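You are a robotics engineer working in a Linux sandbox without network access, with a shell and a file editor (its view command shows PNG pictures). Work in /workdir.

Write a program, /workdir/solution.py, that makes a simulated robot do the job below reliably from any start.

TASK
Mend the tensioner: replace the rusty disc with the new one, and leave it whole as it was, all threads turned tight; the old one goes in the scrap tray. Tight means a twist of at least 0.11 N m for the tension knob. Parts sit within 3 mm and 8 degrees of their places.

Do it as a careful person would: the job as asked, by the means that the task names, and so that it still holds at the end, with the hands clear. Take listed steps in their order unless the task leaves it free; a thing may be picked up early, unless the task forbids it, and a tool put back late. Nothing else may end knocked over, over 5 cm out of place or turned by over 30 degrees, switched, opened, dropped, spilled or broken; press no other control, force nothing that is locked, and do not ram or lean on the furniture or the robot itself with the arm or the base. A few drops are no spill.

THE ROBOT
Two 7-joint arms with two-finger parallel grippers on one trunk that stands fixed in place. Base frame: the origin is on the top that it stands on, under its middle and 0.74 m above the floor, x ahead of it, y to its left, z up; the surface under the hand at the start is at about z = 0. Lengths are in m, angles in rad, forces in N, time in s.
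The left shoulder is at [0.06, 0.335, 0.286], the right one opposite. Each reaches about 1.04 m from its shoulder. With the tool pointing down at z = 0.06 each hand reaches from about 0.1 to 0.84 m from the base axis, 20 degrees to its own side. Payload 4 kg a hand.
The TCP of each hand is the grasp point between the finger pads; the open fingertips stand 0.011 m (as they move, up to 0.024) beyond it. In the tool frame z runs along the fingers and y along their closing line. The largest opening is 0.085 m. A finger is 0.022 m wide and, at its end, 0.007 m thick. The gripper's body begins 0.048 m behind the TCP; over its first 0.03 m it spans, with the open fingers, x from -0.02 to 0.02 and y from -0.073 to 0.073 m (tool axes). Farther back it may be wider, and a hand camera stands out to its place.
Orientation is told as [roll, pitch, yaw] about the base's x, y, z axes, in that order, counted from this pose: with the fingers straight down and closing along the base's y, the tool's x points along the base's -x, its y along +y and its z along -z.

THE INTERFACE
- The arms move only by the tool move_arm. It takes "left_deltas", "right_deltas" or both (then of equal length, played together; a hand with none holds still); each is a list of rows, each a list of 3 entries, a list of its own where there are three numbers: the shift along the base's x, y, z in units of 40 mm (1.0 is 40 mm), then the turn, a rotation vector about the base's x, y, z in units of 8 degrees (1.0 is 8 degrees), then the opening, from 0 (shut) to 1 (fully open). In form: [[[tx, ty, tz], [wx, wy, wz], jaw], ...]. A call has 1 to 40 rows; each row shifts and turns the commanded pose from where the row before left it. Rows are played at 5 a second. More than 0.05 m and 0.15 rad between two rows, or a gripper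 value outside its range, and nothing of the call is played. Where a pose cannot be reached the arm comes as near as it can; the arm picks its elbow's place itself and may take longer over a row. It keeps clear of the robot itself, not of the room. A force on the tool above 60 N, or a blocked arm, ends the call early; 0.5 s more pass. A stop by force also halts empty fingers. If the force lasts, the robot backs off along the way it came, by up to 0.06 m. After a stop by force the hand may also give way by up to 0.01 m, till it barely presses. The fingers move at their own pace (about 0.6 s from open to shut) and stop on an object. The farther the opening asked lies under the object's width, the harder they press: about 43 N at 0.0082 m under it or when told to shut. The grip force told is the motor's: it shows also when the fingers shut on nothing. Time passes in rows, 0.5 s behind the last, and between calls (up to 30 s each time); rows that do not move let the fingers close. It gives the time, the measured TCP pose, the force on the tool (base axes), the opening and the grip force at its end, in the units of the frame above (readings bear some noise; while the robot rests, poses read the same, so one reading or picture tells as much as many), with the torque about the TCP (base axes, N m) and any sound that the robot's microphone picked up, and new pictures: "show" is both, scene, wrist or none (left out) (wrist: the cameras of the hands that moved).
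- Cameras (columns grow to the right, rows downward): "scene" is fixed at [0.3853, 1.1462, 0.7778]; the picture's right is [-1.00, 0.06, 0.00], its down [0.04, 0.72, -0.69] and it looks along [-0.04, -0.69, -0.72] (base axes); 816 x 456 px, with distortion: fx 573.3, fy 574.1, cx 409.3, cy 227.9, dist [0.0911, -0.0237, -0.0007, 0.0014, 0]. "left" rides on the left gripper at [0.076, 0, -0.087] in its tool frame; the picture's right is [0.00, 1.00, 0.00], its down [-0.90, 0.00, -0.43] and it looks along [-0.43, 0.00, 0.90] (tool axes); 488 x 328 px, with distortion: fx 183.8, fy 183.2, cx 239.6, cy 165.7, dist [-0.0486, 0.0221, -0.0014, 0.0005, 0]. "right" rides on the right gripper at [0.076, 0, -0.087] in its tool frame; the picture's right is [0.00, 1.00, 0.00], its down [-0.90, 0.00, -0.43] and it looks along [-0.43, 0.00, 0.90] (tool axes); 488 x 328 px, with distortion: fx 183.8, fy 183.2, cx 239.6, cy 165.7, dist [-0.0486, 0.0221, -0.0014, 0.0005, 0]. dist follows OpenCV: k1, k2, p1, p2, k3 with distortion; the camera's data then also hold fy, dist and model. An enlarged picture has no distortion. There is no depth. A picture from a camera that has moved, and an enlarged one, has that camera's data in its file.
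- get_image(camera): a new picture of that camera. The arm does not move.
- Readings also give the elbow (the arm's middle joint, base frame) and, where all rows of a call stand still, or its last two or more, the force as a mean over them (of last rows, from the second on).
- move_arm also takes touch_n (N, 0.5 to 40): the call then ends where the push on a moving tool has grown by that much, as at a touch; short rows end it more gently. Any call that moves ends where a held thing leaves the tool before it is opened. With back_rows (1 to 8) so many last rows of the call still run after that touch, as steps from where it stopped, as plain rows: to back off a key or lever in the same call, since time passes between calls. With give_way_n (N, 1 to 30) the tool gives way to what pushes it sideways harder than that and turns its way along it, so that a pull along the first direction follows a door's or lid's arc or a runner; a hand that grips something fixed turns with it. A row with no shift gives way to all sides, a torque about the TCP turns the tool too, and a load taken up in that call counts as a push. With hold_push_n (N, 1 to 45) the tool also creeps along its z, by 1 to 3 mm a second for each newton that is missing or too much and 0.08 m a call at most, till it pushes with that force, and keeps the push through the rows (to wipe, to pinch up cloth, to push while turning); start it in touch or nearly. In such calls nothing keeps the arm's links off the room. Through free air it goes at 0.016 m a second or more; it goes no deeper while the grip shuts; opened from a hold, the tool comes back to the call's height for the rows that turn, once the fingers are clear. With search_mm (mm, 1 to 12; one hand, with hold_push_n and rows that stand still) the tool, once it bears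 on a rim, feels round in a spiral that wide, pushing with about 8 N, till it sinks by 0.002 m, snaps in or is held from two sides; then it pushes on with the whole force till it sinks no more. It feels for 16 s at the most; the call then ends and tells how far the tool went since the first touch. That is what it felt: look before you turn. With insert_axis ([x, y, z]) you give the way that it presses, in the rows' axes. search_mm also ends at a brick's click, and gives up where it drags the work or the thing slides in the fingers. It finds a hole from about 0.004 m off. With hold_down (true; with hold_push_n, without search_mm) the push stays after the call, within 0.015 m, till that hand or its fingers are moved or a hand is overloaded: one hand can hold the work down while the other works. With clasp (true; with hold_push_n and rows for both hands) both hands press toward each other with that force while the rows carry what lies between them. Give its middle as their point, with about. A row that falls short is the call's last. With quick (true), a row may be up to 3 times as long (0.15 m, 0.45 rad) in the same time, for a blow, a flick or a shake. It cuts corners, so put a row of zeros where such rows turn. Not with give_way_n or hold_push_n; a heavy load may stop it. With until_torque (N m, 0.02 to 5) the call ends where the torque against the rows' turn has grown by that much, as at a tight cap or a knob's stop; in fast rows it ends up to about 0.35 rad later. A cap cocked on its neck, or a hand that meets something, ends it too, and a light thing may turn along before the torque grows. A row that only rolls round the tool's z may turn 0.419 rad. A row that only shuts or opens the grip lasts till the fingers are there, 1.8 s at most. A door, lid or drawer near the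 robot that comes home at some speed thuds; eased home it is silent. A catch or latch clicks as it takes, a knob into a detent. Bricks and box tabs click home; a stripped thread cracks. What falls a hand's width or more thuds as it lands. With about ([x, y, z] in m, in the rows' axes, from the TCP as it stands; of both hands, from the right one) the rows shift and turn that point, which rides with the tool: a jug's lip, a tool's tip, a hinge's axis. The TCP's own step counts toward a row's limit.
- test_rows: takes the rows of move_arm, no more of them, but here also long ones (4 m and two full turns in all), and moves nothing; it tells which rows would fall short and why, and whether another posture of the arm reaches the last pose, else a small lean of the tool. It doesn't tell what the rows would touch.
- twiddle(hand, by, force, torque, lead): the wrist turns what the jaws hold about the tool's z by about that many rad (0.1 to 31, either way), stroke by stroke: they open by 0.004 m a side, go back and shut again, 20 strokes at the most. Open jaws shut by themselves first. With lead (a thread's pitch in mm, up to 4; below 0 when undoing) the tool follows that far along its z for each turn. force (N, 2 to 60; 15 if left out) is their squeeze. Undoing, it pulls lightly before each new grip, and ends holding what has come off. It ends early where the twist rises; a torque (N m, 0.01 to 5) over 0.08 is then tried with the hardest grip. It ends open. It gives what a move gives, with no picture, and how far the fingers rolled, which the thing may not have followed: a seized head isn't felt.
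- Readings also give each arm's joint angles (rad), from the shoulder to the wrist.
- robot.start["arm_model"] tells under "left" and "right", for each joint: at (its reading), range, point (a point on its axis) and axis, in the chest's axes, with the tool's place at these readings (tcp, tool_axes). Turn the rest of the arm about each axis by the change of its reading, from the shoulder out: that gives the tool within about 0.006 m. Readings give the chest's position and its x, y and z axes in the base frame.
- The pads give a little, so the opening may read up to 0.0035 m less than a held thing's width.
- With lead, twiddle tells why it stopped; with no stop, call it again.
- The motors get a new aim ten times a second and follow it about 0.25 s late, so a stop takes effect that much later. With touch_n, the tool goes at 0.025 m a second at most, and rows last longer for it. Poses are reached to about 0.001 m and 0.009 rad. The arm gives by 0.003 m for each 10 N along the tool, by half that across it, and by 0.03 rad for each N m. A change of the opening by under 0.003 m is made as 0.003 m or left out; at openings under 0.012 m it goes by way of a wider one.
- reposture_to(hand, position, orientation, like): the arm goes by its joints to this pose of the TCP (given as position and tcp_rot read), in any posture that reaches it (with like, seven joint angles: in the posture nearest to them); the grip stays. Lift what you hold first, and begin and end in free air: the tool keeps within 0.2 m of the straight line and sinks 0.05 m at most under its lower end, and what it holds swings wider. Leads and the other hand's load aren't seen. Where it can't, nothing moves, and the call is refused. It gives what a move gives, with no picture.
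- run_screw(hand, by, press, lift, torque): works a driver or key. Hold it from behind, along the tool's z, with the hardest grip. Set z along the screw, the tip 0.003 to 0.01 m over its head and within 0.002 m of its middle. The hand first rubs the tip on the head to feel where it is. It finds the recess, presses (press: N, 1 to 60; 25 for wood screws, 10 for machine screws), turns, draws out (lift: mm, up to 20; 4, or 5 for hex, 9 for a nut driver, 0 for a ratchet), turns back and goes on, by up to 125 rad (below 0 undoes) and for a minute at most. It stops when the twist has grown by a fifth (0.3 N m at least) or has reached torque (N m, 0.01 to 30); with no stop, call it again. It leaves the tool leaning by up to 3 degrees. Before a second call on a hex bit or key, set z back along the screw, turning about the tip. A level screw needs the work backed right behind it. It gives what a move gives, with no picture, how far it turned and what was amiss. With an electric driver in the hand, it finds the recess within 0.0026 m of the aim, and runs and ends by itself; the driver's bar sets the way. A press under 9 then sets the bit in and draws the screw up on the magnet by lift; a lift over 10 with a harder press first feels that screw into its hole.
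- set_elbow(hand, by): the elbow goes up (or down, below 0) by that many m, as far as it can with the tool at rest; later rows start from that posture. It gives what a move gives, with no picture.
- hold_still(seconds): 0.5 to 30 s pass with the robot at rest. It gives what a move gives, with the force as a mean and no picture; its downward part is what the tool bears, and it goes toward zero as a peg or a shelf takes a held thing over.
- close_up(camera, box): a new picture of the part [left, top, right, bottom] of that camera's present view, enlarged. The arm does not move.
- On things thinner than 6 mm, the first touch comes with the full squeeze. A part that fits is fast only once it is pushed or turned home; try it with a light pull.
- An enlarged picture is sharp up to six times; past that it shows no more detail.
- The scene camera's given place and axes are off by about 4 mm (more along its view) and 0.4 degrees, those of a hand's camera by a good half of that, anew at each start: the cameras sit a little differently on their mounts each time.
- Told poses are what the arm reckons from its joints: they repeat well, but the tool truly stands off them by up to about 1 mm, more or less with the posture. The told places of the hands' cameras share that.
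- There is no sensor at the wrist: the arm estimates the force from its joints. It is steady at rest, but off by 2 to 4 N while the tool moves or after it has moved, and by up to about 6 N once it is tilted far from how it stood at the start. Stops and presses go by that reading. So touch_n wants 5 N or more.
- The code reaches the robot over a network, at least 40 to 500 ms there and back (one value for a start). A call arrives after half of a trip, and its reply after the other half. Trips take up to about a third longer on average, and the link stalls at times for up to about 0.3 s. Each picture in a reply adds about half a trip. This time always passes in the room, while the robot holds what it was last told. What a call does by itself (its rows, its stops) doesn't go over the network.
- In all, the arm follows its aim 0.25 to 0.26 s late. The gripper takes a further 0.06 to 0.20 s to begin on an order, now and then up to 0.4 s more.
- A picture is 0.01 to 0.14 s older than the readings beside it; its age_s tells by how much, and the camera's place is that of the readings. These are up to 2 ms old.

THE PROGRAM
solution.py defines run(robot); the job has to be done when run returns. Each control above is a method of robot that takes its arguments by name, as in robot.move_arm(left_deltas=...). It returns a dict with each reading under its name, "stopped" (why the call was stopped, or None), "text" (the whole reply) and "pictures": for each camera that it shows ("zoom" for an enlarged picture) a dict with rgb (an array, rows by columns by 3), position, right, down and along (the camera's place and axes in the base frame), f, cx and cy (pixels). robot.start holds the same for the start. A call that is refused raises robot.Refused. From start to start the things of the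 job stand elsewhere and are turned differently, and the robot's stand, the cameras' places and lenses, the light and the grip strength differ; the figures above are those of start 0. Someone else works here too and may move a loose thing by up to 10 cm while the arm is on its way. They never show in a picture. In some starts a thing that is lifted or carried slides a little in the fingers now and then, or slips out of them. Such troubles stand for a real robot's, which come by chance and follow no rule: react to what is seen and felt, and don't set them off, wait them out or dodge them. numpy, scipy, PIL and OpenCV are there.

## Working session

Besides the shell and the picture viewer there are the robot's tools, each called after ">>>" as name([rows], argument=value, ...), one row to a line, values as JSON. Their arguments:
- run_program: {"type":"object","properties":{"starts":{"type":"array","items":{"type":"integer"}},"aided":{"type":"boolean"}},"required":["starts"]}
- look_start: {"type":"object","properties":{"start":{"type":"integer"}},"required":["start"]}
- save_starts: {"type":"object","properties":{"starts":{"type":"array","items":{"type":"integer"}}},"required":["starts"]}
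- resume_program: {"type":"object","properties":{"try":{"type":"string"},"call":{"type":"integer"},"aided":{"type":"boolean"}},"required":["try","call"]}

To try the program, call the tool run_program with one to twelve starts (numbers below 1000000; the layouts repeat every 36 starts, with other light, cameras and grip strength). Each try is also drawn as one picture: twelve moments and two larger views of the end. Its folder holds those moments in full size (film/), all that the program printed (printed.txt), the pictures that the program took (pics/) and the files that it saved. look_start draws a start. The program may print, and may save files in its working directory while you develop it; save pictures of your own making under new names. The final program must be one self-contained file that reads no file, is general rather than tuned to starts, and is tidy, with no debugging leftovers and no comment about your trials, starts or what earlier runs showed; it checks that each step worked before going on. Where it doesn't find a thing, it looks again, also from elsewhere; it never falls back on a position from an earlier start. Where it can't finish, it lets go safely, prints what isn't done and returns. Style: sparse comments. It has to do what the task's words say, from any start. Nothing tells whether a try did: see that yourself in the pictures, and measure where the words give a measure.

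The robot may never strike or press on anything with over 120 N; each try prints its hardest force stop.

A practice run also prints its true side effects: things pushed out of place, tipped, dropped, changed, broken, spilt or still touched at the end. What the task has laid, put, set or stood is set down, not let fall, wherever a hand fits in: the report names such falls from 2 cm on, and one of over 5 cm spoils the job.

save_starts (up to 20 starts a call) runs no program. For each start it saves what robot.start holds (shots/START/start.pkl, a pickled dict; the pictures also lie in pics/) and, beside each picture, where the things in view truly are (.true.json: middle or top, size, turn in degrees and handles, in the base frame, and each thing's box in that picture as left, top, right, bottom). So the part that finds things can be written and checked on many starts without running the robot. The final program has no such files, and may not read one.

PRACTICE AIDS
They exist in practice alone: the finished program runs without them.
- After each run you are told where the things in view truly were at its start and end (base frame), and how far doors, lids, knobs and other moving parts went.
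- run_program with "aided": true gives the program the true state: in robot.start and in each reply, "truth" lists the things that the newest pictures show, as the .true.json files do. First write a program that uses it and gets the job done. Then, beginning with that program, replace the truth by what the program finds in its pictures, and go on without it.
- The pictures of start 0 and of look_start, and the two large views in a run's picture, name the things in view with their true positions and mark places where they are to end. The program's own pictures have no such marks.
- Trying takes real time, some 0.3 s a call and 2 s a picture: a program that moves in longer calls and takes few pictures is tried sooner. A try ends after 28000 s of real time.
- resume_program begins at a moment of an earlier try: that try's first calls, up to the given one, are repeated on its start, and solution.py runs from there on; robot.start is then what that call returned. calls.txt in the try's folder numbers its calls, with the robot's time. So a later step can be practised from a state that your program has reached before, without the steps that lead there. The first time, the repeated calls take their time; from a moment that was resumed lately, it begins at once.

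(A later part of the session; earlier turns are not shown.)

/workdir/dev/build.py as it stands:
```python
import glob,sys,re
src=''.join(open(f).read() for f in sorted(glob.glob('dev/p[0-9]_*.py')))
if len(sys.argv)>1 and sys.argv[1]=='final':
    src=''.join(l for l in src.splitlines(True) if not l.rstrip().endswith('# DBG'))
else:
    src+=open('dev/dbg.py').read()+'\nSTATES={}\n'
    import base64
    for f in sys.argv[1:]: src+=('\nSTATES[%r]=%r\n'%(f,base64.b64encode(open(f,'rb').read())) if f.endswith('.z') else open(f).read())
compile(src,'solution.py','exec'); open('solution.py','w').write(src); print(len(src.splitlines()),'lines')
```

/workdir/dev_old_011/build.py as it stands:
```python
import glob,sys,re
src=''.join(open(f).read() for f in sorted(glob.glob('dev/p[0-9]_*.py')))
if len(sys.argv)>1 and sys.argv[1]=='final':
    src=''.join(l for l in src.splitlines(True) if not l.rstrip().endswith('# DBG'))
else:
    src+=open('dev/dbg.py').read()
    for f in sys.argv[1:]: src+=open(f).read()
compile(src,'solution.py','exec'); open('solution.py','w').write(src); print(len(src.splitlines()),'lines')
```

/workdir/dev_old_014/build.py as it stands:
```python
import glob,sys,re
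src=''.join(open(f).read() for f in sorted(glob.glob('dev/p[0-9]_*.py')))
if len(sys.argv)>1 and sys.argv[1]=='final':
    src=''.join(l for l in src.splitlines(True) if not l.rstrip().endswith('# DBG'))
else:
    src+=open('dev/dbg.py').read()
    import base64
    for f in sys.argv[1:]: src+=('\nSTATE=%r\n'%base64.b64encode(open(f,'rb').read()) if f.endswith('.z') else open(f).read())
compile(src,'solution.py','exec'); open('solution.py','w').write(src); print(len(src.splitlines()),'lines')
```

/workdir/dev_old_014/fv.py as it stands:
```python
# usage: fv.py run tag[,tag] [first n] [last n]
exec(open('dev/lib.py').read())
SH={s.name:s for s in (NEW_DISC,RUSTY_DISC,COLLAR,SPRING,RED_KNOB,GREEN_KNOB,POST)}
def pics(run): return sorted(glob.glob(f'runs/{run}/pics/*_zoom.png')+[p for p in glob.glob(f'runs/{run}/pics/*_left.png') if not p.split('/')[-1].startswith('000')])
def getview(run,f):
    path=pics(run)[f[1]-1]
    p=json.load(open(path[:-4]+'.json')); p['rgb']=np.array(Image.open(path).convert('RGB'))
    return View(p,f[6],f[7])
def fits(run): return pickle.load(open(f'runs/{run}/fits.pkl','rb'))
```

```bash
cd /workdir && tail -c +28900 dev/p5_job.py; echo ------; cat dev/dbg.py; echo -----; cat dev/fv.py; echo ----; cat dev/h3.py; echo
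```

```text
a: self.lay_aside(SPRING)),
                ("taking off the collar", lambda: self.lay_aside(COLLAR)),
                ("scrapping the rusty disc", self.scrap),
                ("putting on the new disc", lambda: self.put_on(NEW_DISC)),
                ("putting on the collar", lambda: self.put_on(COLLAR)),
                ("putting on the spring", lambda: self.put_on(SPRING)),
                ("tightening the knob", self.tighten)]

    def attempt(self, name, step, tries=8):
        for _ in range(tries):
            try:
                return step()
            except (Trouble, self.robot.Refused) as trouble:
                print(f"{name}: {trouble}")
                dbg('TROUBLE', name, trouble)  # DBG
        raise GiveUp(f"{name} failed {tries} times")

    def withdraw(self):
        """Sets down what is still held and lifts the hand clear."""
        for action in (self.park, self.let_go):
            with suppress(Trouble, GiveUp, self.robot.Refused):
                if self.held:
                    action()
        with suppress(self.robot.Refused):
            self.rise(0.2)


def run(robot):
    job = Job(robot)
    dbg_start(job)  # DBG
    steps = job.steps()
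    try:
        job.attempt("finding the board", job.find_the_board)
        while steps:
            dbg_step(job, steps[0][0])  # DBG
            job.attempt(*steps[0])
            steps.pop(0)
        print("Done: the new disc is in, the knob is tight and the rusty disc is in the tray.")
    except GiveUp as reason:
        print(f"Stopped, as {reason}. Not done: {', '.join(name for name, _ in steps)}.")
    job.withdraw()
    dbg_end(job)  # DBG
------

import pickle as _pk
np.set_printoptions(precision=2, suppress=True, linewidth=250)
_D = dict(f=None, fits=[], n=0, truth=None, job=None, calls=0)
def _s(a):
    if isinstance(a, Pose): return f"[{np.round(a.centre*1000,1)} ax{np.round(a.axis,2)} s{a.score:.2f}]"
    if isinstance(a, Box): return f"[box {np.round(a.centre[:2]*1000,1)} {np.degrees(a.angle):.0f}]"
    if isinstance(a, (float, np.floating)): return f"{a:.3g}"
    if isinstance(a, list): return '(' + ' '.join(_s(x) for x in a) + ')'
    return str(a)
def dbg(*a):
    if _D['f'] is None: _D['f'] = open('dbg.txt', 'w')
    t = _D['job'].hand.reply['time'] if _D['job'] else 0
    _D['f'].write(f"{t:6.1f} c{_D['calls']} " + ' '.join(_s(x) for x in a) + '\n'); _D['f'].flush()
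def dbg_start(job):
    _D['job'] = job
    class W:
        def __init__(s, r): s.r = r; s.start = r.start; s.Refused = r.Refused
        def __getattr__(s, n):
            def f(**k):
                _D['calls'] += 1
                return getattr(s.r, n)(**k)
            return f
    job.robot = job.hand.robot = W(job.robot)
def dbg_move(h, path, options):
    r = h.reply
    x = [l for l in r["text"].split("\n") if not l.startswith(("left_", "right", "chest", "time", "stopped", "head", "left joints"))]
    dbg('   mv', np.round(h.position*1000,1), 'err', np.round((h.position-path[-1][0])*1000,1), 'yaw %.2f lean %.0f'%(h.yaw, np.degrees(np.linalg.norm(yaw_and_lean(h.axes)[1]))), 'w %.1f'%(h.width*1000), 'F', r['left_wrist_force'], 'j7', r['left_joint angles'][6], options or '', (r['stopped'] or '')[:90], x or '')
def dbg_picture(h, reply):
    _D['n'] += 1; _D['truth'] = reply.get('truth')
    p = list(reply['pictures'].values())[0]; p['n'] = _D['n']
def dbg_fit(tag, view, shape, pose, *more):
    names = {'new disc': 'disc', 'collar': 'pressure collar', 'spring': 'tension spring', 'red knob': 'tension knob', 'rusty disc': 'rusty disc'}
    T = [t for t in _D['truth'] or [] if t['name'] == names.get(shape.name) and 'centre' in t]
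    e = ''
    if T:
        t = min(T, key=lambda t: np.linalg.norm(np.array(t['centre']) - pose.centre))
        e = f"E{np.round((pose.centre - t['centre'])*1000,1)} tilt{t['tilt']}"
    dbg(f"#{view.picture.get('n')}", tag, shape.name, pose, e, *more)
    _D['fits'].append((tag, view.picture.get('n'), shape.name, pose.centre, pose.axis, pose.score, _D['job'].hand.mount, _D['job'].hand.gains, _D['job'].hand.position, _D['job'].hand.axes, _D['truth']))
    _pk.dump(_D['fits'], open('fits.pkl', 'wb'))
def dbg_end(job):
    dbg('END')

def _plain(x):
    if isinstance(x, Shape): return ('S', x.name)
    if isinstance(x, Pose): return ('P', x.centre, x.axis, x.score)
    if isinstance(x, Box): return ('B', x.centre, x.angle, x.size)
    if isinstance(x, View): return ('V', dict(x.picture, rgb=x.picture['rgb'][:, :, :].copy() * 0))
    if isinstance(x, dict): return ('D', [(_plain(k), _plain(v)) for k, v in x.items()])
    return ('X', x)
def _unplain(t):
    if t[0] == 'S': return {s.name: s for s in (NEW_DISC, RUSTY_DISC, COLLAR, SPRING, RED_KNOB, GREEN_KNOB)}[t[1]]
    if t[0] == 'P': return Pose(*t[1:])
    if t[0] == 'B': return Box(*t[1:])
    if t[0] == 'V': return View(t[1])
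    if t[0] == 'D': return {_unplain(k): _unplain(v) for k, v in t[1]}
    return t[1]
def dbg_step(job, name):
    import zlib
    dbg('STEP', name)
    st = [{k: _plain(v) for k, v in o.__dict__.items() if k not in ('robot', 'hand', 'reply') and not callable(v)} for o in (job, job.hand)]
    open(f"state_{_D['calls']}.z", 'wb').write(zlib.compress(_pk.dumps(st)))
def dbg_restore(robot, blob):
    import zlib, base64
    st = _pk.loads(zlib.decompress(base64.b64decode(blob)))
    job, hand = Job.__new__(Job), Hand.__new__(Hand)
    for o, d in zip((job, hand), st): o.__dict__.update({k: _unplain(v) for k, v in d.items()})
    job.hand, job.robot, hand.robot, hand.reply = hand, robot, robot, robot.start
    dbg_start(job)
    return job
def dbg_pick(robot):
    import zlib, base64
    def miss(k):
        st = _pk.loads(zlib.decompress(base64.b64decode(STATES[k])))
        return np.linalg.norm(_unplain(st[1]['aim']) - robot.start['left_position'])
    k = min(STATES, key=miss)
    print('state', k, round(miss(k) * 1000, 1))
    return k, dbg_restore(robot, STATES[k])
def dbg_rest(job, first, last=None):
    steps = job.steps()
    names = [n for n, _ in steps]
    steps = steps[names.index(first):names.index(last or first) + 1]
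    try:
        for s in steps:
            dbg_step(job, s[0])
            job.attempt(*s)
        print('ok')
    except GiveUp as r:
        print('gave up', r)
    job.withdraw()
def dbg_sync(robot, part):
    job = dbg_restore(robot, STATES[[k for k in STATES if part in k][0]])
    h = job.hand
    h.aim, h.aim_axes, h.opening = h.position, h.axes, min(h.width, FULL_OPENING)
    return job
def dbg_truth(job):
    job.hand.picture()
    print([(t['name'], t['centre'], t['tilt']) for t in _D['truth'] or [] if 'centre' in t and t['centre'][2] < 0.035 and 'board' not in t['name'] and 'tray' not in t['name']])
-----
exec(open('dev/lib.py').read())
SH={s.name:s for s in (NEW_DISC,RUSTY_DISC,COLLAR,SPRING,RED_KNOB,GREEN_KNOB,POST)}
def pics(run):
    fs=sorted(glob.glob(f'runs/{run}/pics/*_zoom.png')+glob.glob(f'runs/{run}/pics/*_left.png'),key=lambda p:int(p.split('/')[-1].split('_')[0]))
    return fs[1:] if fs[0].endswith('_left.png') or 'zoomstart' in run else fs
def getpic(run,n,mount=np.zeros(6),gains=np.ones(3)):
    path=pics(run)[n-1]
    p=json.load(open(path[:-4]+'.json')); p['rgb']=np.array(Image.open(path).convert('RGB'))
    return View(p,mount,gains)
def getview(run,f): return getpic(run,f[1],f[6],f[7])
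def fits(run): return pickle.load(open(f'runs/{run}/fits.pkl','rb'))
----

def run(robot):
    t = round(robot.start['time'])
    if t == 505:
        job = dbg_sync(robot, 'start22')
        dbg_rest(job, 'putting on the spring')
    else:
        job = dbg_sync(robot, 'start23')
        job.attempt('knob', lambda: job.put_on(job.knob))
    dbg_truth(job)
```

```bash
cd /workdir && python3 dev/build.py final && python3 -m pyflakes solution.py 2>&1 | head; cat dev/lib.py; ls runs | tail -20; ls shots | head -50
```

```text
1359 lines
python3.13: No module named pyflakes
import glob,json,pickle,sys,time
from PIL import Image
for _f in sorted(glob.glob('dev/p[0-9]_*.py')): exec(compile(open(_f).read(),_f,'exec'))
sys.path.insert(0,'dev'); from v1 import grid
np.set_printoptions(precision=2,suppress=True,linewidth=200)
def load(run,n):
    p=json.load(open(glob.glob(f'runs/{run}/pics/{n:03d}_*.json')[0])); p['rgb']=np.array(Image.open(glob.glob(f'runs/{run}/pics/{n:03d}_*.png')[0]).convert('RGB')); return p
def draw(v,items,label='',crop=None,size=400):
    pts=[v.project(sh.outline(p.centre,p.axis,v.eye)[0]) for sh,p in items]
    im=v.rgb.astype(np.uint8)
    if crop:
        a=np.vstack(pts); c=(a.min(0)+a.max(0))/2; h=(a.max(0)-a.min(0)).max()*crop/2
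        k=size/(2*h); M=np.array([[k,0,size/2-k*c[0]],[0,k,size/2-k*c[1]]]); im=cv2.warpAffine(im,M,(size,size),flags=cv2.INTER_CUBIC)
        pts=[(q-c)*k+size/2 for q in pts]
    im=im.copy()
    for q in pts:
        for u in q: cv2.circle(im,(int(u[0]*8),int(u[1]*8)),10,(0,255,0),-1,cv2.LINE_AA,3)
    cv2.putText(im,label,(4,20),0,0.6,(255,255,0),2)
    return im
014_start30
014_start31
014_start51
015_start20
016_start22
017_start23
018_start25
019_start22
020_start23
021_start25
022_start22
023_start23
025_start0
025_start1
025_start2
025_start3
025_start4
025_start6
025_start7
025_start8
0
1
10
11
12
13
14
16
17
18
19
2
20
21
22
23
25
26
27
28
3
30
31
32
33
34
35
4
5
51
6
7
8
9
```

```bash
cd /workdir && python3 dev/build.py dev/h_drop.py
```

```text
1541 lines
```

>>> run_program(starts=[2,4,6,7,8,9,10,11], aided=true)

```text
start 2: the program ran to its end; ended at 1201 s after 538 calls; force stops 0; side effects: none; picture: runs/026_start2/film.png
truly, at the start (base frame, m): tensioner plate middle [0.35, 0.586, 0.045], turned -131.0 degrees; disc middle [0.478, 0.681, 0.024], turned -141.0 degrees; disc middle [0.33, 0.551, 0.044], turned -131.0 degrees; pressure collar middle [0.33, 0.551, 0.051], turned -131.0 degrees; tension spring middle [0.33, 0.551, 0.062], turned -131.0 degrees; tension knob middle [0.383, 0.611, 0.078], turned -131.0 degrees; tension knob middle [0.33, 0.551, 0.078], turned -131.0 degrees; rusty disc middle [0.383, 0.611, 0.044], turned -131.0 degrees; scrap top [0.218, 0.47, 0.013], turned -141.0 degrees; repair board middle [0.373, 0.557, 0.016], turned -141.0 degrees; tensioner leaflet middle [0.486, 0.289, 0.133], turned -138.0 degrees; scrap tray middle [0.218, 0.47, 0.02], turned -141.0 degrees
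truly, at the end (base frame, m): tensioner plate middle [0.351, 0.586, 0.045], turned -131.0 degrees; disc middle [0.438, 0.699, 0.026], turned -141.0 degrees; pressure collar middle [0.443, 0.588, 0.013], turned -174.0 degrees; tension spring middle [0.494, 0.549, 0.016], turned -86.0 degrees; disc middle [0.331, 0.551, 0.044], turned -131.0 degrees; tension knob middle [0.386, 0.522, 0.022], turned 68.0 degrees; tension knob middle [0.331, 0.551, 0.078], turned -131.0 degrees; rusty disc middle [0.21, 0.465, 0.016], turned -33.0 degrees; scrap top [0.218, 0.47, 0.013], turned -141.0 degrees; tensioner leaflet middle [0.462, 0.153, 0.133], turned -152.0 degrees; scrap tray middle [0.218, 0.47, 0.02], turned -141.0 degrees; repair board middle [0.373, 0.557, 0.016], turned -141.0 degrees
GAVE UP putting on the new disc putting on the new disc failed 8 times

start 4: the program ran to its end; ended at 797 s after 394 calls; force stops 0; side effects: none; picture: runs/026_start4/film.png
truly, at the start (base frame, m): tensioner plate middle [0.386, 0.608, 0.045], turned -115.0 degrees; disc middle [0.475, 0.732, 0.024], turned -126.0 degrees; pressure collar middle [0.411, 0.641, 0.051], turned -115.0 degrees; disc middle [0.377, 0.569, 0.044], turned -115.0 degrees; pressure collar middle [0.377, 0.569, 0.051], turned -115.0 degrees; tension spring middle [0.377, 0.569, 0.062], turned -115.0 degrees; tension knob middle [0.411, 0.641, 0.078], turned -115.0 degrees; tension knob middle [0.377, 0.569, 0.078], turned -115.0 degrees; rusty disc middle [0.411, 0.641, 0.044], turned -115.0 degrees; scrap top [0.277, 0.462, 0.013], turned -126.0 degrees; tensioner leaflet middle [0.477, 0.243, 0.133], turned -136.0 degrees; repair board middle [0.404, 0.585, 0.016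], turned -126.0 degrees; scrap tray middle [0.277, 0.462, 0.02], turned -126.0 degrees
truly, at the end (base frame, m): tensioner plate middle [0.387, 0.608, 0.045], turned -115.0 degrees; disc middle [0.414, 0.728, 0.026], turned -122.0 degrees; pressure collar middle [0.439, 0.579, 0.013], turned -86.0 degrees; tension spring middle [0.517, 0.672, 0.016], turned -43.0 degrees; disc middle [0.377, 0.569, 0.044], turned -115.0 degrees; pressure collar middle [0.377, 0.569, 0.051], turned -115.0 degrees; tension spring middle [0.377, 0.569, 0.062], turned -115.0 degrees; tension knob middle [0.481, 0.607, 0.017], turned -108.0 degrees; tension knob middle [0.377, 0.569, 0.078], turned -115.0 degrees; rusty disc middle [0.276, 0.46, 0.016], turned 81.0 degrees; scrap top [0.277, 0.462, 0.013], turned -126.0 degrees; tensioner leaflet middle [0.47, 0.188, 0.133], turned -144.0 degrees; scrap tray middle [0.277, 0.462, 0.02], turned -126.0 degrees; repair board middle [0.404, 0.585, 0.016], turned -126.0 degrees
GAVE UP putting on the new disc putting on the new disc failed 8 times

start 6: the program ran to its end; ended at 463 s after 201 calls; force stops 0; side effects: none; picture: runs/026_start6/film.png
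truly, at the start (base frame, m): tensioner plate middle [0.404, 0.446, 0.045], turned -157.0 degrees; disc middle [0.508, 0.603, 0.024], turned -137.0 degrees; pressure collar middle [0.443, 0.454, 0.051], turned -157.0 degrees; tension spring middle [0.443, 0.454, 0.062], turned -157.0 degrees; disc middle [0.37, 0.423, 0.044], turned -157.0 degrees; pressure collar middle [0.37, 0.423, 0.051], turned -157.0 degrees; tension spring middle [0.37, 0.423, 0.062], turned -157.0 degrees; tension knob middle [0.443, 0.454, 0.078], turned -157.0 degrees; tension knob middle [0.37, 0.423, 0.078], turned -157.0 degrees; rusty disc middle [0.443, 0.454, 0.044], turned -157.0 degrees; scrap top [0.261, 0.376, 0.013], turned -137.0 degrees; tensioner leaflet middle [0.508, 0.191, 0.133], turned -136.0 degrees; repair board middle [0.41, 0.472, 0.016], turned -137.0 degrees; scrap tray middle [0.261, 0.376, 0.02], turned -137.0 degrees
truly, at the end (base frame, m): tensioner plate middle [0.404, 0.446, 0.045], turned -157.0 degrees; disc middle [0.508, 0.603, 0.024], turned -137.0 degrees; pressure collar middle [0.444, 0.454, 0.051], turned -156.0 degrees; tension spring middle [0.428, 0.47, 0.033], turned -131.0 degrees; disc middle [0.37, 0.423, 0.044], turned -157.0 degrees; pressure collar middle [0.37, 0.423, 0.051], turned -157.0 degrees; tension spring middle [0.37, 0.423, 0.062], turned -157.0 degrees; tension knob middle [0.518, 0.494, 0.017], turned -167.0 degrees; tension knob middle [0.37, 0.423, 0.078], turned -157.0 degrees; rusty disc middle [0.444, 0.454, 0.044], turned -156.0 degrees; scrap top [0.261, 0.376, 0.013], turned -137.0 degrees; repair board middle [0.41, 0.472, 0.016], turned -137.0 degrees; scrap tray middle [0.261, 0.376, 0.02], turned -137.0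 degrees; tensioner leaflet middle [0.508, 0.191, 0.133], turned -136.0 degrees
GAVE UP taking off the spring taking off the spring failed 8 times

start 7: the program ran to its end; ended at 940 s after 507 calls; force stops 0; side effects: none; picture: runs/026_start7/film.png
truly, at the start (base frame, m): tensioner plate middle [0.371, 0.592, 0.045], turned -86.0 degrees; disc middle [0.422, 0.705, 0.024], turned -130.0 degrees; pressure collar middle [0.376, 0.632, 0.051], turned -86.0 degrees; disc middle [0.382, 0.552, 0.044], turned -86.0 degrees; pressure collar middle [0.382, 0.552, 0.051], turned -86.0 degrees; tension spring middle [0.382, 0.552, 0.062], turned -86.0 degrees; tension knob middle [0.376, 0.632, 0.078], turned -86.0 degrees; tension knob middle [0.382, 0.552, 0.078], turned -86.0 degrees; rusty disc middle [0.376, 0.632, 0.044], turned -86.0 degrees; scrap top [0.209, 0.447, 0.013], turned -130.0 degrees; tensioner leaflet middle [0.443, 0.282, 0.133], turned -137.0 degrees; repair board middle [0.343, 0.563, 0.016], turned -130.0 degrees; scrap tray middle [0.209, 0.447, 0.02], turned -130.0 degrees
truly, at the end (base frame, m): tensioner plate middle [0.372, 0.592, 0.045], turned -87.0 degrees; disc middle [0.378, 0.633, 0.044], turned -142.0 degrees; pressure collar middle [0.378, 0.632, 0.051], turned -66.0 degrees; tension spring middle [0.379, 0.632, 0.063], turned -12.0 degrees; disc middle [0.382, 0.552, 0.044], turned -87.0 degrees; pressure collar middle [0.382, 0.552, 0.051], turned -87.0 degrees; tension knob middle [0.378, 0.632, 0.084], turned -20.0 degrees; tension knob middle [0.382, 0.552, 0.078], turned -87.0 degrees; rusty disc middle [0.204, 0.44, 0.016], turned -84.0 degrees; scrap top [0.209, 0.447, 0.013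], turned -130.0 degrees; repair board middle [0.343, 0.563, 0.016], turned -130.0 degrees; scrap tray middle [0.209, 0.447, 0.02], turned -130.0 degrees; tensioner leaflet middle [0.443, 0.282, 0.133], turned -137.0 degrees
all ok

start 8: the program ran to its end; ended at 941 s after 515 calls; force stops 0; side effects: none; picture: runs/026_start8/film.png
truly, at the start (base frame, m): tensioner plate middle [0.498, 0.537, 0.045], turned -126.0 degrees; disc middle [0.468, 0.623, 0.024], turned -131.0 degrees; pressure collar middle [0.528, 0.565, 0.051], turned -126.0 degrees; tension spring middle [0.528, 0.565, 0.062], turned -126.0 degrees; disc middle [0.481, 0.5, 0.044], turned -126.0 degrees; pressure collar middle [0.481, 0.5, 0.051], turned -126.0 degrees; tension spring middle [0.481, 0.5, 0.062], turned -126.0 degrees; tension knob middle [0.528, 0.565, 0.078], turned -126.0 degrees; tension knob middle [0.481, 0.5, 0.078], turned -126.0 degrees; rusty disc middle [0.528, 0.565, 0.044], turned -126.0 degrees; scrap top [0.352, 0.394, 0.013], turned 34.0 degrees; tensioner leaflet middle [0.48, 0.162, 0.133], turned -123.0 degrees; repair board middle [0.385, 0.483, 0.016], turned -131.0 degrees; scrap tray middle [0.352, 0.394, 0.02], turned 34.0 degrees
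truly, at the end (base frame, m): tensioner plate middle [0.499, 0.536, 0.045], turned -126.0 degrees; disc middle [0.528, 0.563, 0.044], turned -129.0 degrees; pressure collar middle [0.529, 0.564, 0.051], turned -149.0 degrees; tension spring middle [0.529, 0.565, 0.063], turned -148.0 degrees; disc middle [0.481, 0.499, 0.044], turned -126.0 degrees; pressure collar middle [0.481, 0.499, 0.051], turned -126.0 degrees; tension spring middle [0.481, 0.499, 0.062], turned -126.0 degrees; tension knob middle [0.529, 0.564, 0.084], turned -74.0 degrees; tension knob middle [0.481, 0.499, 0.078], turned -126.0 degrees; rusty disc middle [0.351, 0.398, 0.016], turned 116.0 degrees; scrap top [0.352, 0.394, 0.013], turned 34.0 degrees; repair board middle [0.385, 0.483, 0.016], turned -131.0 degrees; tensioner leaflet middle [0.48, 0.162, 0.133], turned -123.0 degrees; scrap tray middle [0.352, 0.394, 0.02], turned 34.0 degrees
all ok

start 9: the program ran to its end; ended at 869 s after 408 calls; force stops 0; side effects: none; picture: runs/026_start9/film.png
truly, at the start (base frame, m): tensioner plate middle [0.423, 0.587, 0.045], turned -125.0 degrees; disc middle [0.474, 0.717, 0.024], turned -136.0 degrees; pressure collar middle [0.453, 0.616, 0.051], turned -125.0 degrees; tension spring middle [0.453, 0.616, 0.062], turned -125.0 degrees; disc middle [0.407, 0.55, 0.044], turned -125.0 degrees; pressure collar middle [0.407, 0.55, 0.051], turned -125.0 degrees; tension spring middle [0.407, 0.55, 0.062], turned -125.0 degrees; tension knob middle [0.453, 0.616, 0.078], turned -125.0 degrees; tension knob middle [0.407, 0.55, 0.078], turned -125.0 degrees; rusty disc middle [0.453, 0.616, 0.044], turned -125.0 degrees; scrap top [0.276, 0.495, 0.013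], turned 28.0 degrees; repair board middle [0.38, 0.584, 0.016], turned -136.0 degrees; tensioner leaflet middle [0.447, 0.283, 0.133], turned -140.0 degrees; scrap tray middle [0.276, 0.495, 0.02], turned 28.0 degrees
truly, at the end (base frame, m): tensioner plate middle [0.424, 0.587, 0.045], turned -125.0 degrees; disc middle [0.454, 0.616, 0.044], turned -136.0 degrees; pressure collar middle [0.454, 0.616, 0.051], turned -116.0 degrees; tension spring middle [0.454, 0.615, 0.063], turned -103.0 degrees; disc middle [0.408, 0.55, 0.044], turned -125.0 degrees; pressure collar middle [0.408, 0.55, 0.051], turned -125.0 degrees; tension spring middle [0.408, 0.55, 0.062], turned -125.0 degrees; tension knob middle [0.453, 0.616, 0.084], turned -119.0 degrees; tension knob middle [0.408, 0.55, 0.078], turned -125.0 degrees; rusty disc middle [0.275, 0.496, 0.016], turned 89.0 degrees; scrap top [0.276, 0.496, 0.013], turned 28.0 degrees; repair board middle [0.38, 0.584, 0.016], turned -136.0 degrees; scrap tray middle [0.276, 0.496, 0.02], turned 28.0 degrees; tensioner leaflet middle [0.447, 0.283, 0.133], turned -140.0 degrees
all ok

start 10: the program ran to its end; ended at 542 s after 241 calls; force stops 0; side effects: none; picture: runs/026_start10/film.png
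truly, at the start (base frame, m): tensioner plate middle [0.276, 0.535, 0.045], turned -176.0 degrees; disc middle [0.379, 0.677, 0.024], turned -130.0 degrees; pressure collar middle [0.316, 0.53, 0.051], turned -176.0 degrees; disc middle [0.237, 0.524, 0.044], turned -176.0 degrees; pressure collar middle [0.237, 0.524, 0.051], turned -176.0 degrees; tension knob middle [0.316, 0.53, 0.078], turned -176.0 degrees; tension knob middle [0.237, 0.524, 0.078], turned -176.0 degrees; rusty disc middle [0.316, 0.53, 0.044], turned -176.0 degrees; scrap top [0.165, 0.419, 0.013], turned -130.0 degrees; repair board middle [0.3, 0.535, 0.016], turned -130.0 degrees; tensioner leaflet middle [0.35, 0.165, 0.133], turned -141.0 degrees; scrap tray middle [0.165, 0.419, 0.02], turned -130.0 degrees
truly, at the end (base frame, m): tensioner plate middle [0.276, 0.535, 0.045], turned -176.0 degrees; disc middle [0.379, 0.677, 0.024], turned -130.0 degrees; pressure collar middle [0.317, 0.529, 0.051], turned -176.0 degrees; tension spring middle [0.378, 0.515, 0.016], turned 175.0 degrees; disc middle [0.237, 0.524, 0.044], turned -176.0 degrees; pressure collar middle [0.237, 0.524, 0.051], turned -176.0 degrees; tension knob middle [0.317, 0.449, 0.017], turned 176.0 degrees; tension knob middle [0.237, 0.524, 0.078], turned -176.0 degrees; rusty disc middle [0.317, 0.529, 0.044], turned -176.0 degrees; scrap top [0.165, 0.419, 0.013], turned -130.0 degrees; scrap tray middle [0.165, 0.419, 0.02], turned -130.0 degrees; repair board middle [0.3, 0.535, 0.016], turned -130.0 degrees; tensioner leaflet middle [0.35, 0.165, 0.133], turned -141.0 degrees
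GAVE UP taking off the spring taking off the spring failed 8 times

start 11: the program ran to its end; ended at 847 s after 370 calls; force stops 0; side effects: none; picture: runs/026_start11/film.png
truly, at the start (base frame, m): tensioner plate middle [0.355, 0.53, 0.045], turned -108.0 degrees; disc middle [0.465, 0.642, 0.024], turned -132.0 degrees; disc middle [0.35, 0.49, 0.044], turned -108.0 degrees; pressure collar middle [0.35, 0.49, 0.051], turned -108.0 degrees; tension knob middle [0.375, 0.566, 0.078], turned -108.0 degrees; tension knob middle [0.35, 0.49, 0.078], turned -108.0 degrees; rusty disc middle [0.375, 0.566, 0.044], turned -108.0 degrees; scrap top [0.24, 0.395, 0.013], turned -132.0 degrees; tensioner leaflet middle [0.432, 0.211, 0.133], turned -135.0 degrees; repair board middle [0.38, 0.504, 0.016], turned -132.0 degrees; scrap tray middle [0.24, 0.395, 0.02], turned -132.0 degrees
truly, at the end (base frame, m): tensioner plate middle [0.356, 0.53, 0.045], turned -108.0 degrees; disc middle [0.377, 0.566, 0.044], turned -132.0 degrees; pressure collar middle [0.376, 0.566, 0.051], turned -81.0 degrees; tension spring middle [0.376, 0.565, 0.063], turned -153.0 degrees; disc middle [0.351, 0.49, 0.044], turned -108.0 degrees; pressure collar middle [0.351, 0.49, 0.051], turned -108.0 degrees; tension knob middle [0.376, 0.565, 0.084], turned -118.0 degrees; tension knob middle [0.351, 0.49, 0.078], turned -108.0 degrees; rusty disc middle [0.24, 0.397, 0.016], turned -137.0 degrees; scrap top [0.24, 0.395, 0.013], turned -132.0 degrees; repair board middle [0.38, 0.504, 0.016], turned -132.0 degrees; tensioner leaflet middle [0.432, 0.211, 0.133], turned -135.0 degrees; scrap tray middle [0.24, 0.395, 0.02], turned -132.0 degrees
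all ok
```

```bash
cd /workdir && for s in 2 4 6 10; do echo == $s; grep -E "STEP|TROUBLE|DROP|LANDED|grasp" runs/026_start$s/dbg.txt | cut -c1-170; done
```

```text
== 2
   3.2 c3 STEP finding the parts
  43.0 c24 STEP taking off the knob
 283.4 c38 DROP red knob [449.3 568.9  93.9] from post 79
 285.1 c39 TROUBLE taking off the knob it slipped out of the fingers
 289.6 c43 LANDED red knob (0.405 0.569 0.022) tilt 90 from post 47
 308.8 c58 STEP taking off the spring
 313.2 c61 grasp spring room 29.7 opening 25.6 fresh 36
 333.3 c72 DROP spring [434.9 594.6 128.1] from post 54
 335.0 c73 TROUBLE taking off the spring it slipped out of the fingers
 351.9 c85 LANDED spring (0.494 0.549 0.016) tilt 90 from post 127
 372.3 c97 STEP taking off the collar
 378.5 c100 grasp collar room 23.4 opening 34 fresh 36
 399.8 c111 DROP collar [430.2 610.9 127.8] from post 47
 401.5 c112 TROUBLE taking off the collar it slipped out of the fingers
 404.2 c115 LANDED collar (0.442 0.588 0.013) tilt 0 from post 63
 427.4 c130 STEP scrapping the rusty disc
 431.9 c133 grasp rusty disc room 15.4 opening 46 fresh 36
 454.1 c144 DROP rusty disc [319.7 556.5 139.3] from post 84
 455.8 c145 TROUBLE scrapping the rusty disc it slipped out of the fingers
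 458.7 c148 LANDED rusty disc (0.273 0.576 0.02) tilt 149 from post 116
 490.6 c169 grasp rusty disc room 5.72 opening 46 fresh 36
 510.1 c177 TROUBLE scrapping the rusty disc the grip missed it
 533.5 c193 grasp rusty disc room 4.22 opening 44.4 fresh 31
 574.5 c211 TROUBLE scrapping the rusty disc it slipped out of the fingers
 592.7 c224 STEP putting on the new disc
 606.2 c233 grasp new disc room 42.3 opening 46 fresh 36
 632.5 c248 DROP new disc [388.4 604.6 128.1] from post 8
 634.2 c249 TROUBLE putting on the new disc it slipped out of the fingers
 637.2 c252 LANDED new disc (0.417 0.565 0.012) tilt 180 from post 57
 661.6 c267 grasp new disc room -0.783 opening 40 fresh 108
 854.2 c356 grasp new disc room 56.2 opening 46 fresh 6
 867.9 c360 TROUBLE putting on the new disc it is no longer seen there
 920.6 c391 grasp new disc room 64.9 opening 46 fresh 6
 938.9 c397 TROUBLE putting on the new disc it is no longer seen there
 981.6 c422 grasp new disc room 33.5 opening 46 fresh 6
 991.0 c426 TROUBLE putting on the new disc it is no longer seen there
1020.5 c445 grasp new disc room 24.4 opening 46 fresh 6
1029.1 c449 TROUBLE putting on the new disc it is no longer seen there
1057.6 c468 grasp new disc room 174 opening 46 fresh 6
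1079.2 c475 TROUBLE putting on the new disc it is no longer seen there
1134.3 c506 grasp new disc room 106 opening 46 fresh 6
1151.1 c514 TROUBLE putting on the new disc the grip missed it
1185.7 c533 grasp new disc room 164 opening 46 fresh 6
1197.7 c537 TROUBLE putting on the new disc it is no longer seen there
== 4
   3.9 c3 STEP finding the parts
  37.1 c24 STEP taking off the knob
 275.3 c39 DROP red knob [481.  607.4  32.8] from post 78
 279.1 c42 STEP taking off the spring
 283.1 c46 LANDED red knob (0.481 0.607 0.017) tilt 0 from post 78
 283.1 c46 grasp spring room 28 opening 25.6 fresh 36
 298.8 c57 DROP spring [426.6 645.9 127.7] from post 16
 300.2 c58 TROUBLE taking off the spring it slipped out of the fingers
 313.1 c70 LANDED spring (0.517 0.672 0.016) tilt 90 from post 110
 319.8 c76 STEP taking off the collar
 324.9 c79 grasp collar room 22.9 opening 34 fresh 36
 342.4 c90 DROP collar [447.8 561.8 128.6] from post 88
 343.6 c91 TROUBLE taking off the collar it slipped out of the fingers
 345.9 c94 LANDED collar (0.439 0.579 0.013) tilt 0 from post 68
 351.3 c100 STEP scrapping the rusty disc
 357.2 c103 grasp rusty disc room 15.4 opening 46 fresh 36
 374.4 c114 DROP rusty disc [390.3 614.1 132.7] from post 34
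 375.8 c115 TROUBLE scrapping the rusty disc it slipped out of the fingers
 378.3 c118 LANDED rusty disc (0.382 0.601 0.028) tilt 180 from post 50
 392.1 c130 grasp rusty disc room 1.36 opening 40 fresh 36
 427.7 c153 STEP putting on the new disc
 437.1 c162 grasp new disc room 36.4 opening 46 fresh 36
 454.3 c174 DROP new disc [467.4 718.1 128. ] from post 95
 455.7 c175 TROUBLE putting on the new disc it slipped out of the fingers
 458.4 c178 LANDED new disc (0.436 0.69 0.012) tilt 180 from post 55
 475.1 c193 grasp new disc room 1.81 opening 40 fresh 108
 593.2 c261 grasp new disc room 15.1 opening 46 fresh 6
 600.5 c264 TROUBLE putting on the new disc it is no longer seen there
 630.8 c288 grasp new disc room 35.1 opening 46 fresh 6
 645.4 c296 TROUBLE putting on the new disc the grip missed it
 657.7 c306 grasp new disc room 130 opening 46 fresh 3
 676.5 c313 TROUBLE putting on the new disc it is no longer seen there
 704.1 c332 grasp new disc room 41.2 opening 46 fresh 6
 712.5 c336 TROUBLE putting on the new disc it is no longer seen there
 744.9 c361 grasp new disc room 67.5 opening 46 fresh 6
 755.5 c365 TROUBLE putting on the new disc it is no longer seen there
 766.6 c375 grasp new disc room 149 opening 46 fresh 4
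 775.6 c379 TROUBLE putting on the new disc it is no longer seen there
 786.8 c389 grasp new disc room 49.6 opening 46 fresh 6
 795.2 c393 TROUBLE putting on the new disc it is no longer seen there
== 6
   3.0 c3 STEP finding the parts
  34.6 c24 STEP taking off the knob
 263.0 c38 DROP red knob [516.8 494.4 109.1] from post 84
 264.1 c39 TROUBLE taking off the knob it slipped out of the fingers
 267.4 c43 LANDED red knob (0.517 0.494 0.017) tilt 0 from post 84
 272.3 c49 STEP taking off the spring
 275.3 c52 grasp spring room 26.8 opening 25.6 fresh 36
 290.7 c63 DROP spring [429.1 482.2 128.6] from post 32
 292.0 c64 TROUBLE taking off the spring it slipped out of the fingers
 294.2 c67 LANDED spring (0.428 0.47 0.033) tilt 180 from post 22
 304.5 c79 grasp spring room -0.678 opening 19.6 fresh 36
 312.8 c85 TROUBLE taking off the spring the fingers did not get down around it
 326.3 c101 grasp spring room -0.364 opening 19.6 fresh 31
 336.7 c105 TROUBLE taking off the spring it is no longer seen there
 354.8 c121 grasp spring room -5.66 opening 19.6 fresh 26
 361.9 c124 TROUBLE taking off the spring the way to it is blocked
 375.9 c140 grasp spring room -5.81 opening 19.6 fresh 23
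 382.9 c143 TROUBLE taking off the spring the way to it is blocked
 396.9 c159 grasp spring room -5.73 opening 19.6 fresh 20
 406.9 c162 TROUBLE taking off the spring the way to it is blocked
 423.8 c178 grasp spring room -5.96 opening 19.6 fresh 17
 435.6 c181 TROUBLE taking off the spring the way to it is blocked
 454.0 c197 grasp spring room -11.4 opening 19.6 fresh 14
 461.3 c200 TROUBLE taking off the spring the way to it is blocked
== 10
   3.0 c3 STEP finding the parts
  31.2 c24 STEP taking off the knob
 268.1 c38 DROP red knob [316.8 449.4  42.5] from post 81
 272.6 c42 STEP taking off the spring
 276.1 c46 LANDED red knob (0.317 0.449 0.017) tilt 0 from post 81
 276.1 c46 grasp spring room 27.7 opening 25.6 fresh 36
 296.5 c61 DROP spring [399.1 547.6  77.3] from post 85
 297.8 c62 TROUBLE taking off the spring it slipped out of the fingers
 301.9 c66 LANDED spring (0.378 0.515 0.016) tilt 90 from post 63
 374.1 c120 TROUBLE taking off the spring a place could not be reached
 399.5 c138 TROUBLE taking off the spring a place could not be reached
 431.7 c162 TROUBLE taking off the spring a place could not be reached
 457.2 c180 TROUBLE taking off the spring a place could not be reached
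 483.1 c198 TROUBLE taking off the spring a place could not be reached
 515.7 c222 TROUBLE taking off the spring a place could not be reached
 541.3 c240 TROUBLE taking off the spring a place could not be reached
```

View /workdir/runs/026_start2/film.png

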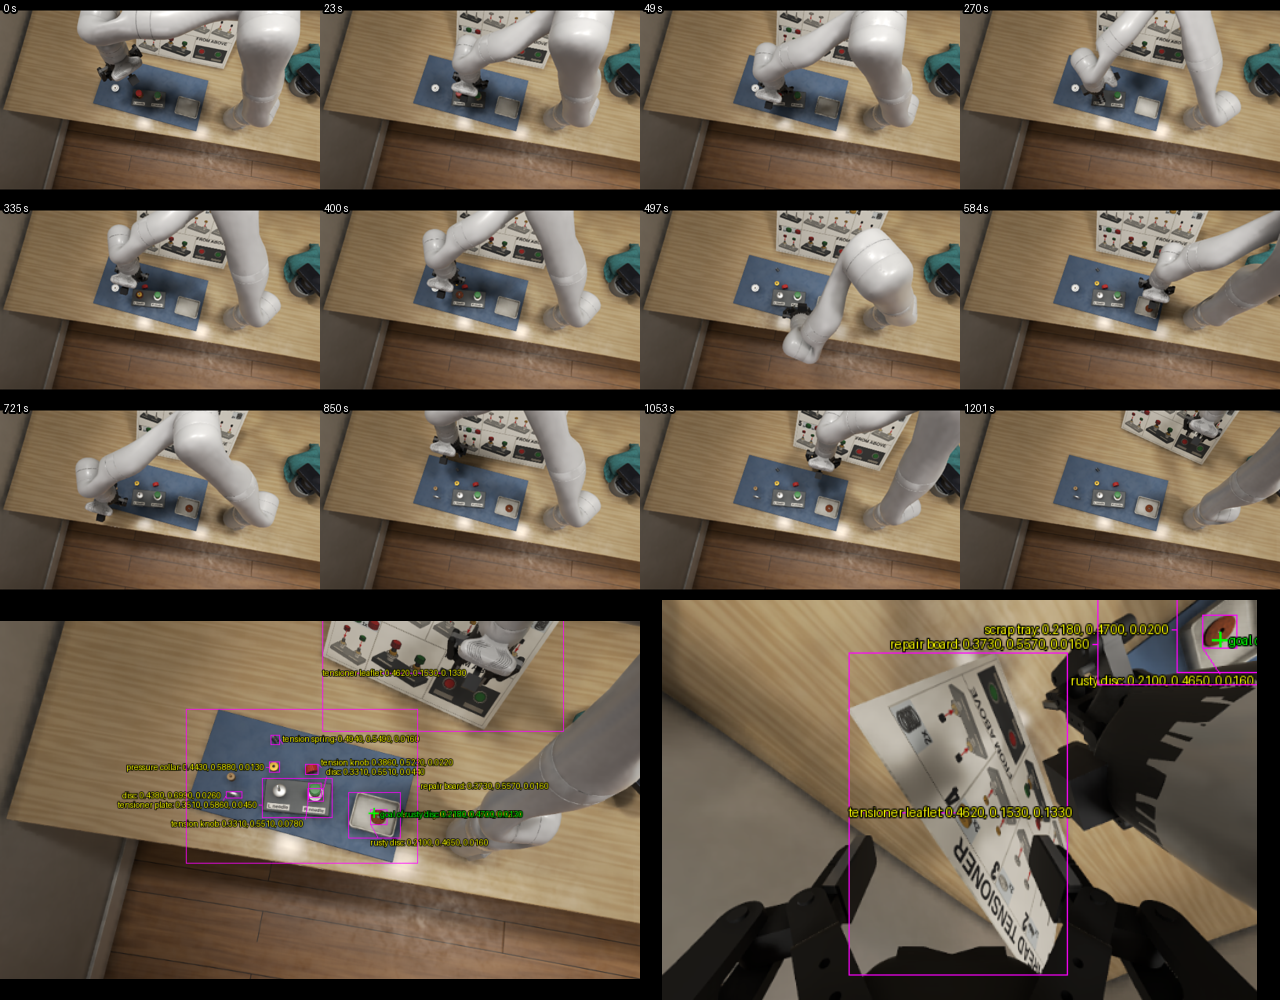

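```bash
cd /workdir && awk '$1>637 && $1<925' runs/026_start2/dbg.txt | grep -v "   mv" | cut -c1-260 | head -70
```

```text
 637.2 c252 LANDED new disc (0.417 0.565 0.012) tilt 180 from post 57
 637.2 c252 #67 post post [[383.6 610.9  75. ] ax[0. 0. 1.] s0.43]  [[383.4 611.   38.3] ax[0. 0. 1.] s0.60]
 637.2 c252 #67 seated new disc [[383.6 609.9  44. ] ax[0. 0. 1.] s0.14] E[-33.4  44.9  32. ] tilt180 1
 644.3 c258 resting [[385.3 610.2  28. ] ax[ 0.  0. -1.] s0.16] leaning [[385.3 609.7  35.9] ax[ 0.08  0.51 -0.86] s0.20]
 644.3 c258 colour (1 1)
 644.3 c258 #68 inspect new disc [[385.3 610.2  28. ] ax[ 0.  0. -1.] s0.16] E[-31.7  45.2  16. ] tilt180 False
 644.3 c258 #69 inspect new disc [[385.3 610.2  28. ] ax[ 0.  0. -1.] s0.16] E[-31.7  45.2  16. ] tilt180
 644.3 c258 colour (1 1)
 651.1 c261 guesses 70 new disc ([[416.2 564.8  12. ] ax[0. 0. 1.] s0.52] [[360.3 634.8  40. ] ax[-0.54  0.54  0.64] s0.22] [[314.4 581.   40. ] ax[-0.54  0.54  0.64] s0.22] [[344.6 619.9  28. ] ax[0. 0. 1.] s0.18])
 661.6 c267 resting [[416.8 564.8  12. ] ax[ 0.  0. -1.] s0.56] leaning [[416.7 564.7  11.3] ax[-0.    0.02 -1.  ] s0.58]
 661.6 c267 colour (0.746 0.673)
 661.6 c267 #71 inspect new disc [[416.8 564.8  12. ] ax[ 0.  0. -1.] s0.56] E[-0.2 -0.2  0. ] tilt180 True
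 661.6 c267 #72 inspect new disc [[416.8 564.8  12. ] ax[ 0.  0. -1.] s0.56] E[-0.2 -0.2  0. ] tilt180
 661.6 c267 colour (0.746 0.673)
 661.6 c267 grasp new disc room -0.783 opening 40 fresh 108
 674.3 c271 #73 near new disc [[416.4 565.1  12. ] ax[ 0.  0. -1.] s0.50] E[-0.6  0.1  0. ] tilt180
 681.4 c276 #74 near new disc [[416.6 565.4  12. ] ax[ 0.  0. -1.] s0.54] E[-0.4  0.4  0. ] tilt180
 689.1 c280 park [422.86 690.62   9.  ] 1 0
 720.6 c293 resting [[435.7 690.2  12. ] ax[0. 0. 1.] s0.05] leaning [[435.7 698.4  28.6] ax[ 0.51 -0.69  0.52] s0.20]
 720.6 c293 colour (0.638 0.945)
 720.6 c293 #76 inspect new disc [[435.7 698.4  28.6] ax[ 0.51 -0.69  0.52] s0.20] E[-2.3 -0.6  2.6] tilt90 False
 720.6 c293 #77 inspect new disc [[435.7 698.4  28.6] ax[ 0.51 -0.69  0.52] s0.20] E[-2.3 -0.6  2.6] tilt90
 720.6 c293 colour (0.638 0.945)
 727.3 c296 guesses 78 new disc ([[371.7 651.3  40. ] ax[ 0.54 -0.54  0.64] s0.21] [[355.5 638.2  40. ] ax[ 0.77 -0.    0.64] s0.22] [[379.1 629.5  40. ] ax[ 0.   -0.77  0.64] s0.18] [[411.4 617.6  40. ] ax[ 0.54 -0.54  0.64] s0.15])
 736.6 c302 resting [[361.3 642.9  28. ] ax[0. 0. 1.] s0.11] leaning [[361.  644.1  37.9] ax[-0.65  0.57 -0.51] s0.27]
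 736.6 c302 colour (0.982 0.992)
 736.6 c302 #79 inspect new disc [[361.  644.1  37.9] ax[-0.65  0.57 -0.51] s0.27] E[-77.  -54.9  11.9] tilt90 False
 736.6 c302 #80 inspect new disc [[361.  644.1  37.9] ax[-0.65  0.57 -0.51] s0.27] E[-77.  -54.9  11.9] tilt90
 736.6 c302 colour (0.982 0.992)
 748.7 c308 resting [[358.7 636.5  28. ] ax[0. 0. 1.] s0.12] leaning [[360.6 634.6  22.3] ax[-0.48  0.59  0.65] s0.20]
 748.7 c308 colour (1 0.995)
 748.7 c308 #81 inspect new disc [[360.6 634.6  22.3] ax[-0.48  0.59  0.65] s0.20] E[ 29.6  83.6 -21.7] tilt0 False
 748.7 c308 #82 inspect new disc [[360.6 634.6  22.3] ax[-0.48  0.59  0.65] s0.20] E[ 29.6  83.6 -21.7] tilt0
 748.7 c308 colour (1 0.995)
 760.8 c314 resting [[377.5 640.7  28. ] ax[ 0.  0. -1.] s0.09] leaning [[383.3 630.2  40.8] ax[-0.09 -0.91  0.41] s0.17]
 760.8 c314 colour (1 1)
 760.8 c314 #83 inspect new disc [[383.3 630.2  40.8] ax[-0.09 -0.91  0.41] s0.17] E[-54.7 -68.8  14.8] tilt90 False
 760.8 c314 #84 inspect new disc [[383.3 630.2  40.8] ax[-0.09 -0.91  0.41] s0.17] E[-54.7 -68.8  14.8] tilt90
 760.8 c314 colour (1 1)
 771.3 c320 resting [[410.9 620.6  12. ] ax[0. 0. 1.] s0.06] leaning [[401.8 615.3  40.2] ax[ 0.89  0.14 -0.44] s0.16]
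 771.3 c320 colour (1 1)
 771.3 c320 #85 inspect new disc [[401.8 615.3  40.2] ax[ 0.89  0.14 -0.44] s0.16] E[-36.2 -83.7  14.2] tilt90 False
 771.3 c320 #86 inspect new disc [[401.8 615.3  40.2] ax[ 0.89  0.14 -0.44] s0.16] E[-36.2 -83.7  14.2] tilt90
 771.3 c320 colour (1 1)
 781.2 c323 guesses 87 new disc ([[353.1 626.9  40. ] ax[ 0.54 -0.54  0.64] s0.25] [[311.9 579.9  40. ] ax[-0.54  0.54  0.64] s0.22] [[365.7 644.9  40. ] ax[ 0.54 -0.54  0.64] s0.21] [[178.3 465.5  28. ] ax[-0.54 -0.54  0.64] s0.25])
 795.2 c329 resting [[356.9 637.7  28. ] ax[0. 0. 1.] s0.15] leaning [[352.7 633.5  37.8] ax[-0.65  0.57 -0.51] s0.29]
 795.2 c329 colour (0.73 1)
 795.2 c329 #88 inspect new disc [[356.9 637.7  28. ] ax[0. 0. 1.] s0.15] E[ 25.9  86.7 -16. ] tilt0 False
 795.2 c329 #89 inspect new disc [[356.9 637.7  28. ] ax[0. 0. 1.] s0.15] E[ 25.9  86.7 -16. ] tilt0
 795.2 c329 colour (0.73 1)
 805.7 c335 resting [[306.4 575.5  28. ] ax[ 0.  0. -1.] s0.12] leaning [[304.2 578.4  37.5] ax[-0.65  0.57 -0.51] s0.30]
 805.7 c335 colour (0.888 1)
 805.7 c335 #90 inspect new disc [[306.4 575.5  28. ] ax[ 0.  0. -1.] s0.12] E[-24.6  24.5 -16. ] tilt0 False
 805.7 c335 #91 inspect new disc [[306.4 575.5  28. ] ax[ 0.  0. -1.] s0.12] E[-24.6  24.5 -16. ] tilt0
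 805.7 c335 colour (0.888 1)
 816.4 c341 resting [[357.3 638.3  28. ] ax[0. 0. 1.] s0.15] leaning [[358.6 636.6  22.5] ax[ 0.22 -0.15  0.96] s0.22]
 816.4 c341 colour (0.869 0.972)
 816.4 c341 #92 inspect new disc [[358.6 636.6  22.5] ax[ 0.22 -0.15  0.96] s0.22] E[ 27.6  85.6 -21.5] tilt0 False
 816.4 c341 #93 inspect new disc [[358.6 636.6  22.5] ax[ 0.22 -0.15  0.96] s0.22] E[ 27.6  85.6 -21.5] tilt0
 816.4 c341 colour (0.869 0.972)
 830.3 c347 resting [[175.9 466.3  16. ] ax[0. 0. 1.] s0.09] leaning [[175.8 466.3  16.7] ax[0.02 0.06 1.  ] s0.13]
 830.3 c347 colour (1 1)
 830.3 c347 #94 inspect new disc [[175.9 466.3  16. ] ax[0. 0. 1.] s0.09] E[-155.1  -84.7  -28. ] tilt0 False
 830.3 c347 #95 inspect new disc [[175.9 466.3  16. ] ax[0. 0. 1.] s0.09] E[-155.1  -84.7  -28. ] tilt0
 830.3 c347 colour (1 1)
 839.4 c350 guesses 96 new disc ([[575.1 477.8  15. ] ax[ 0.54 -0.54  0.64] s0.25] [[352.9 630.8  40. ] ax[-0.54  0.54  0.64] s0.24] [[478.4 681.6  12. ] ax[0. 0. 1.] s0.30] [[176.5 467.5  28. ] ax[-0.54 -0.54  0.64] s0.28])
 854.2 c356 resting [[575.5 484.7   3. ] ax[ 0.  0. -1.] s0.10] leaning [[537.2 505.5  56.3] ax[ 0.56 -0.62  0.55] s0.59]
 854.2 c356 colour (0.992 0.991)
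 854.2 c356 #97 inspect new disc [[537.2 505.5  56.3] ax[ 0.56 -0.62  0.55] s0.59] E[206.2 -45.5  12.3] tilt0 True
 854.2 c356 #98 inspect new disc [[537.2 505.5  56.3] ax[ 0.56 -0.62  0.55] s0.59] E[206.2 -45.5  12.3] tilt0
```

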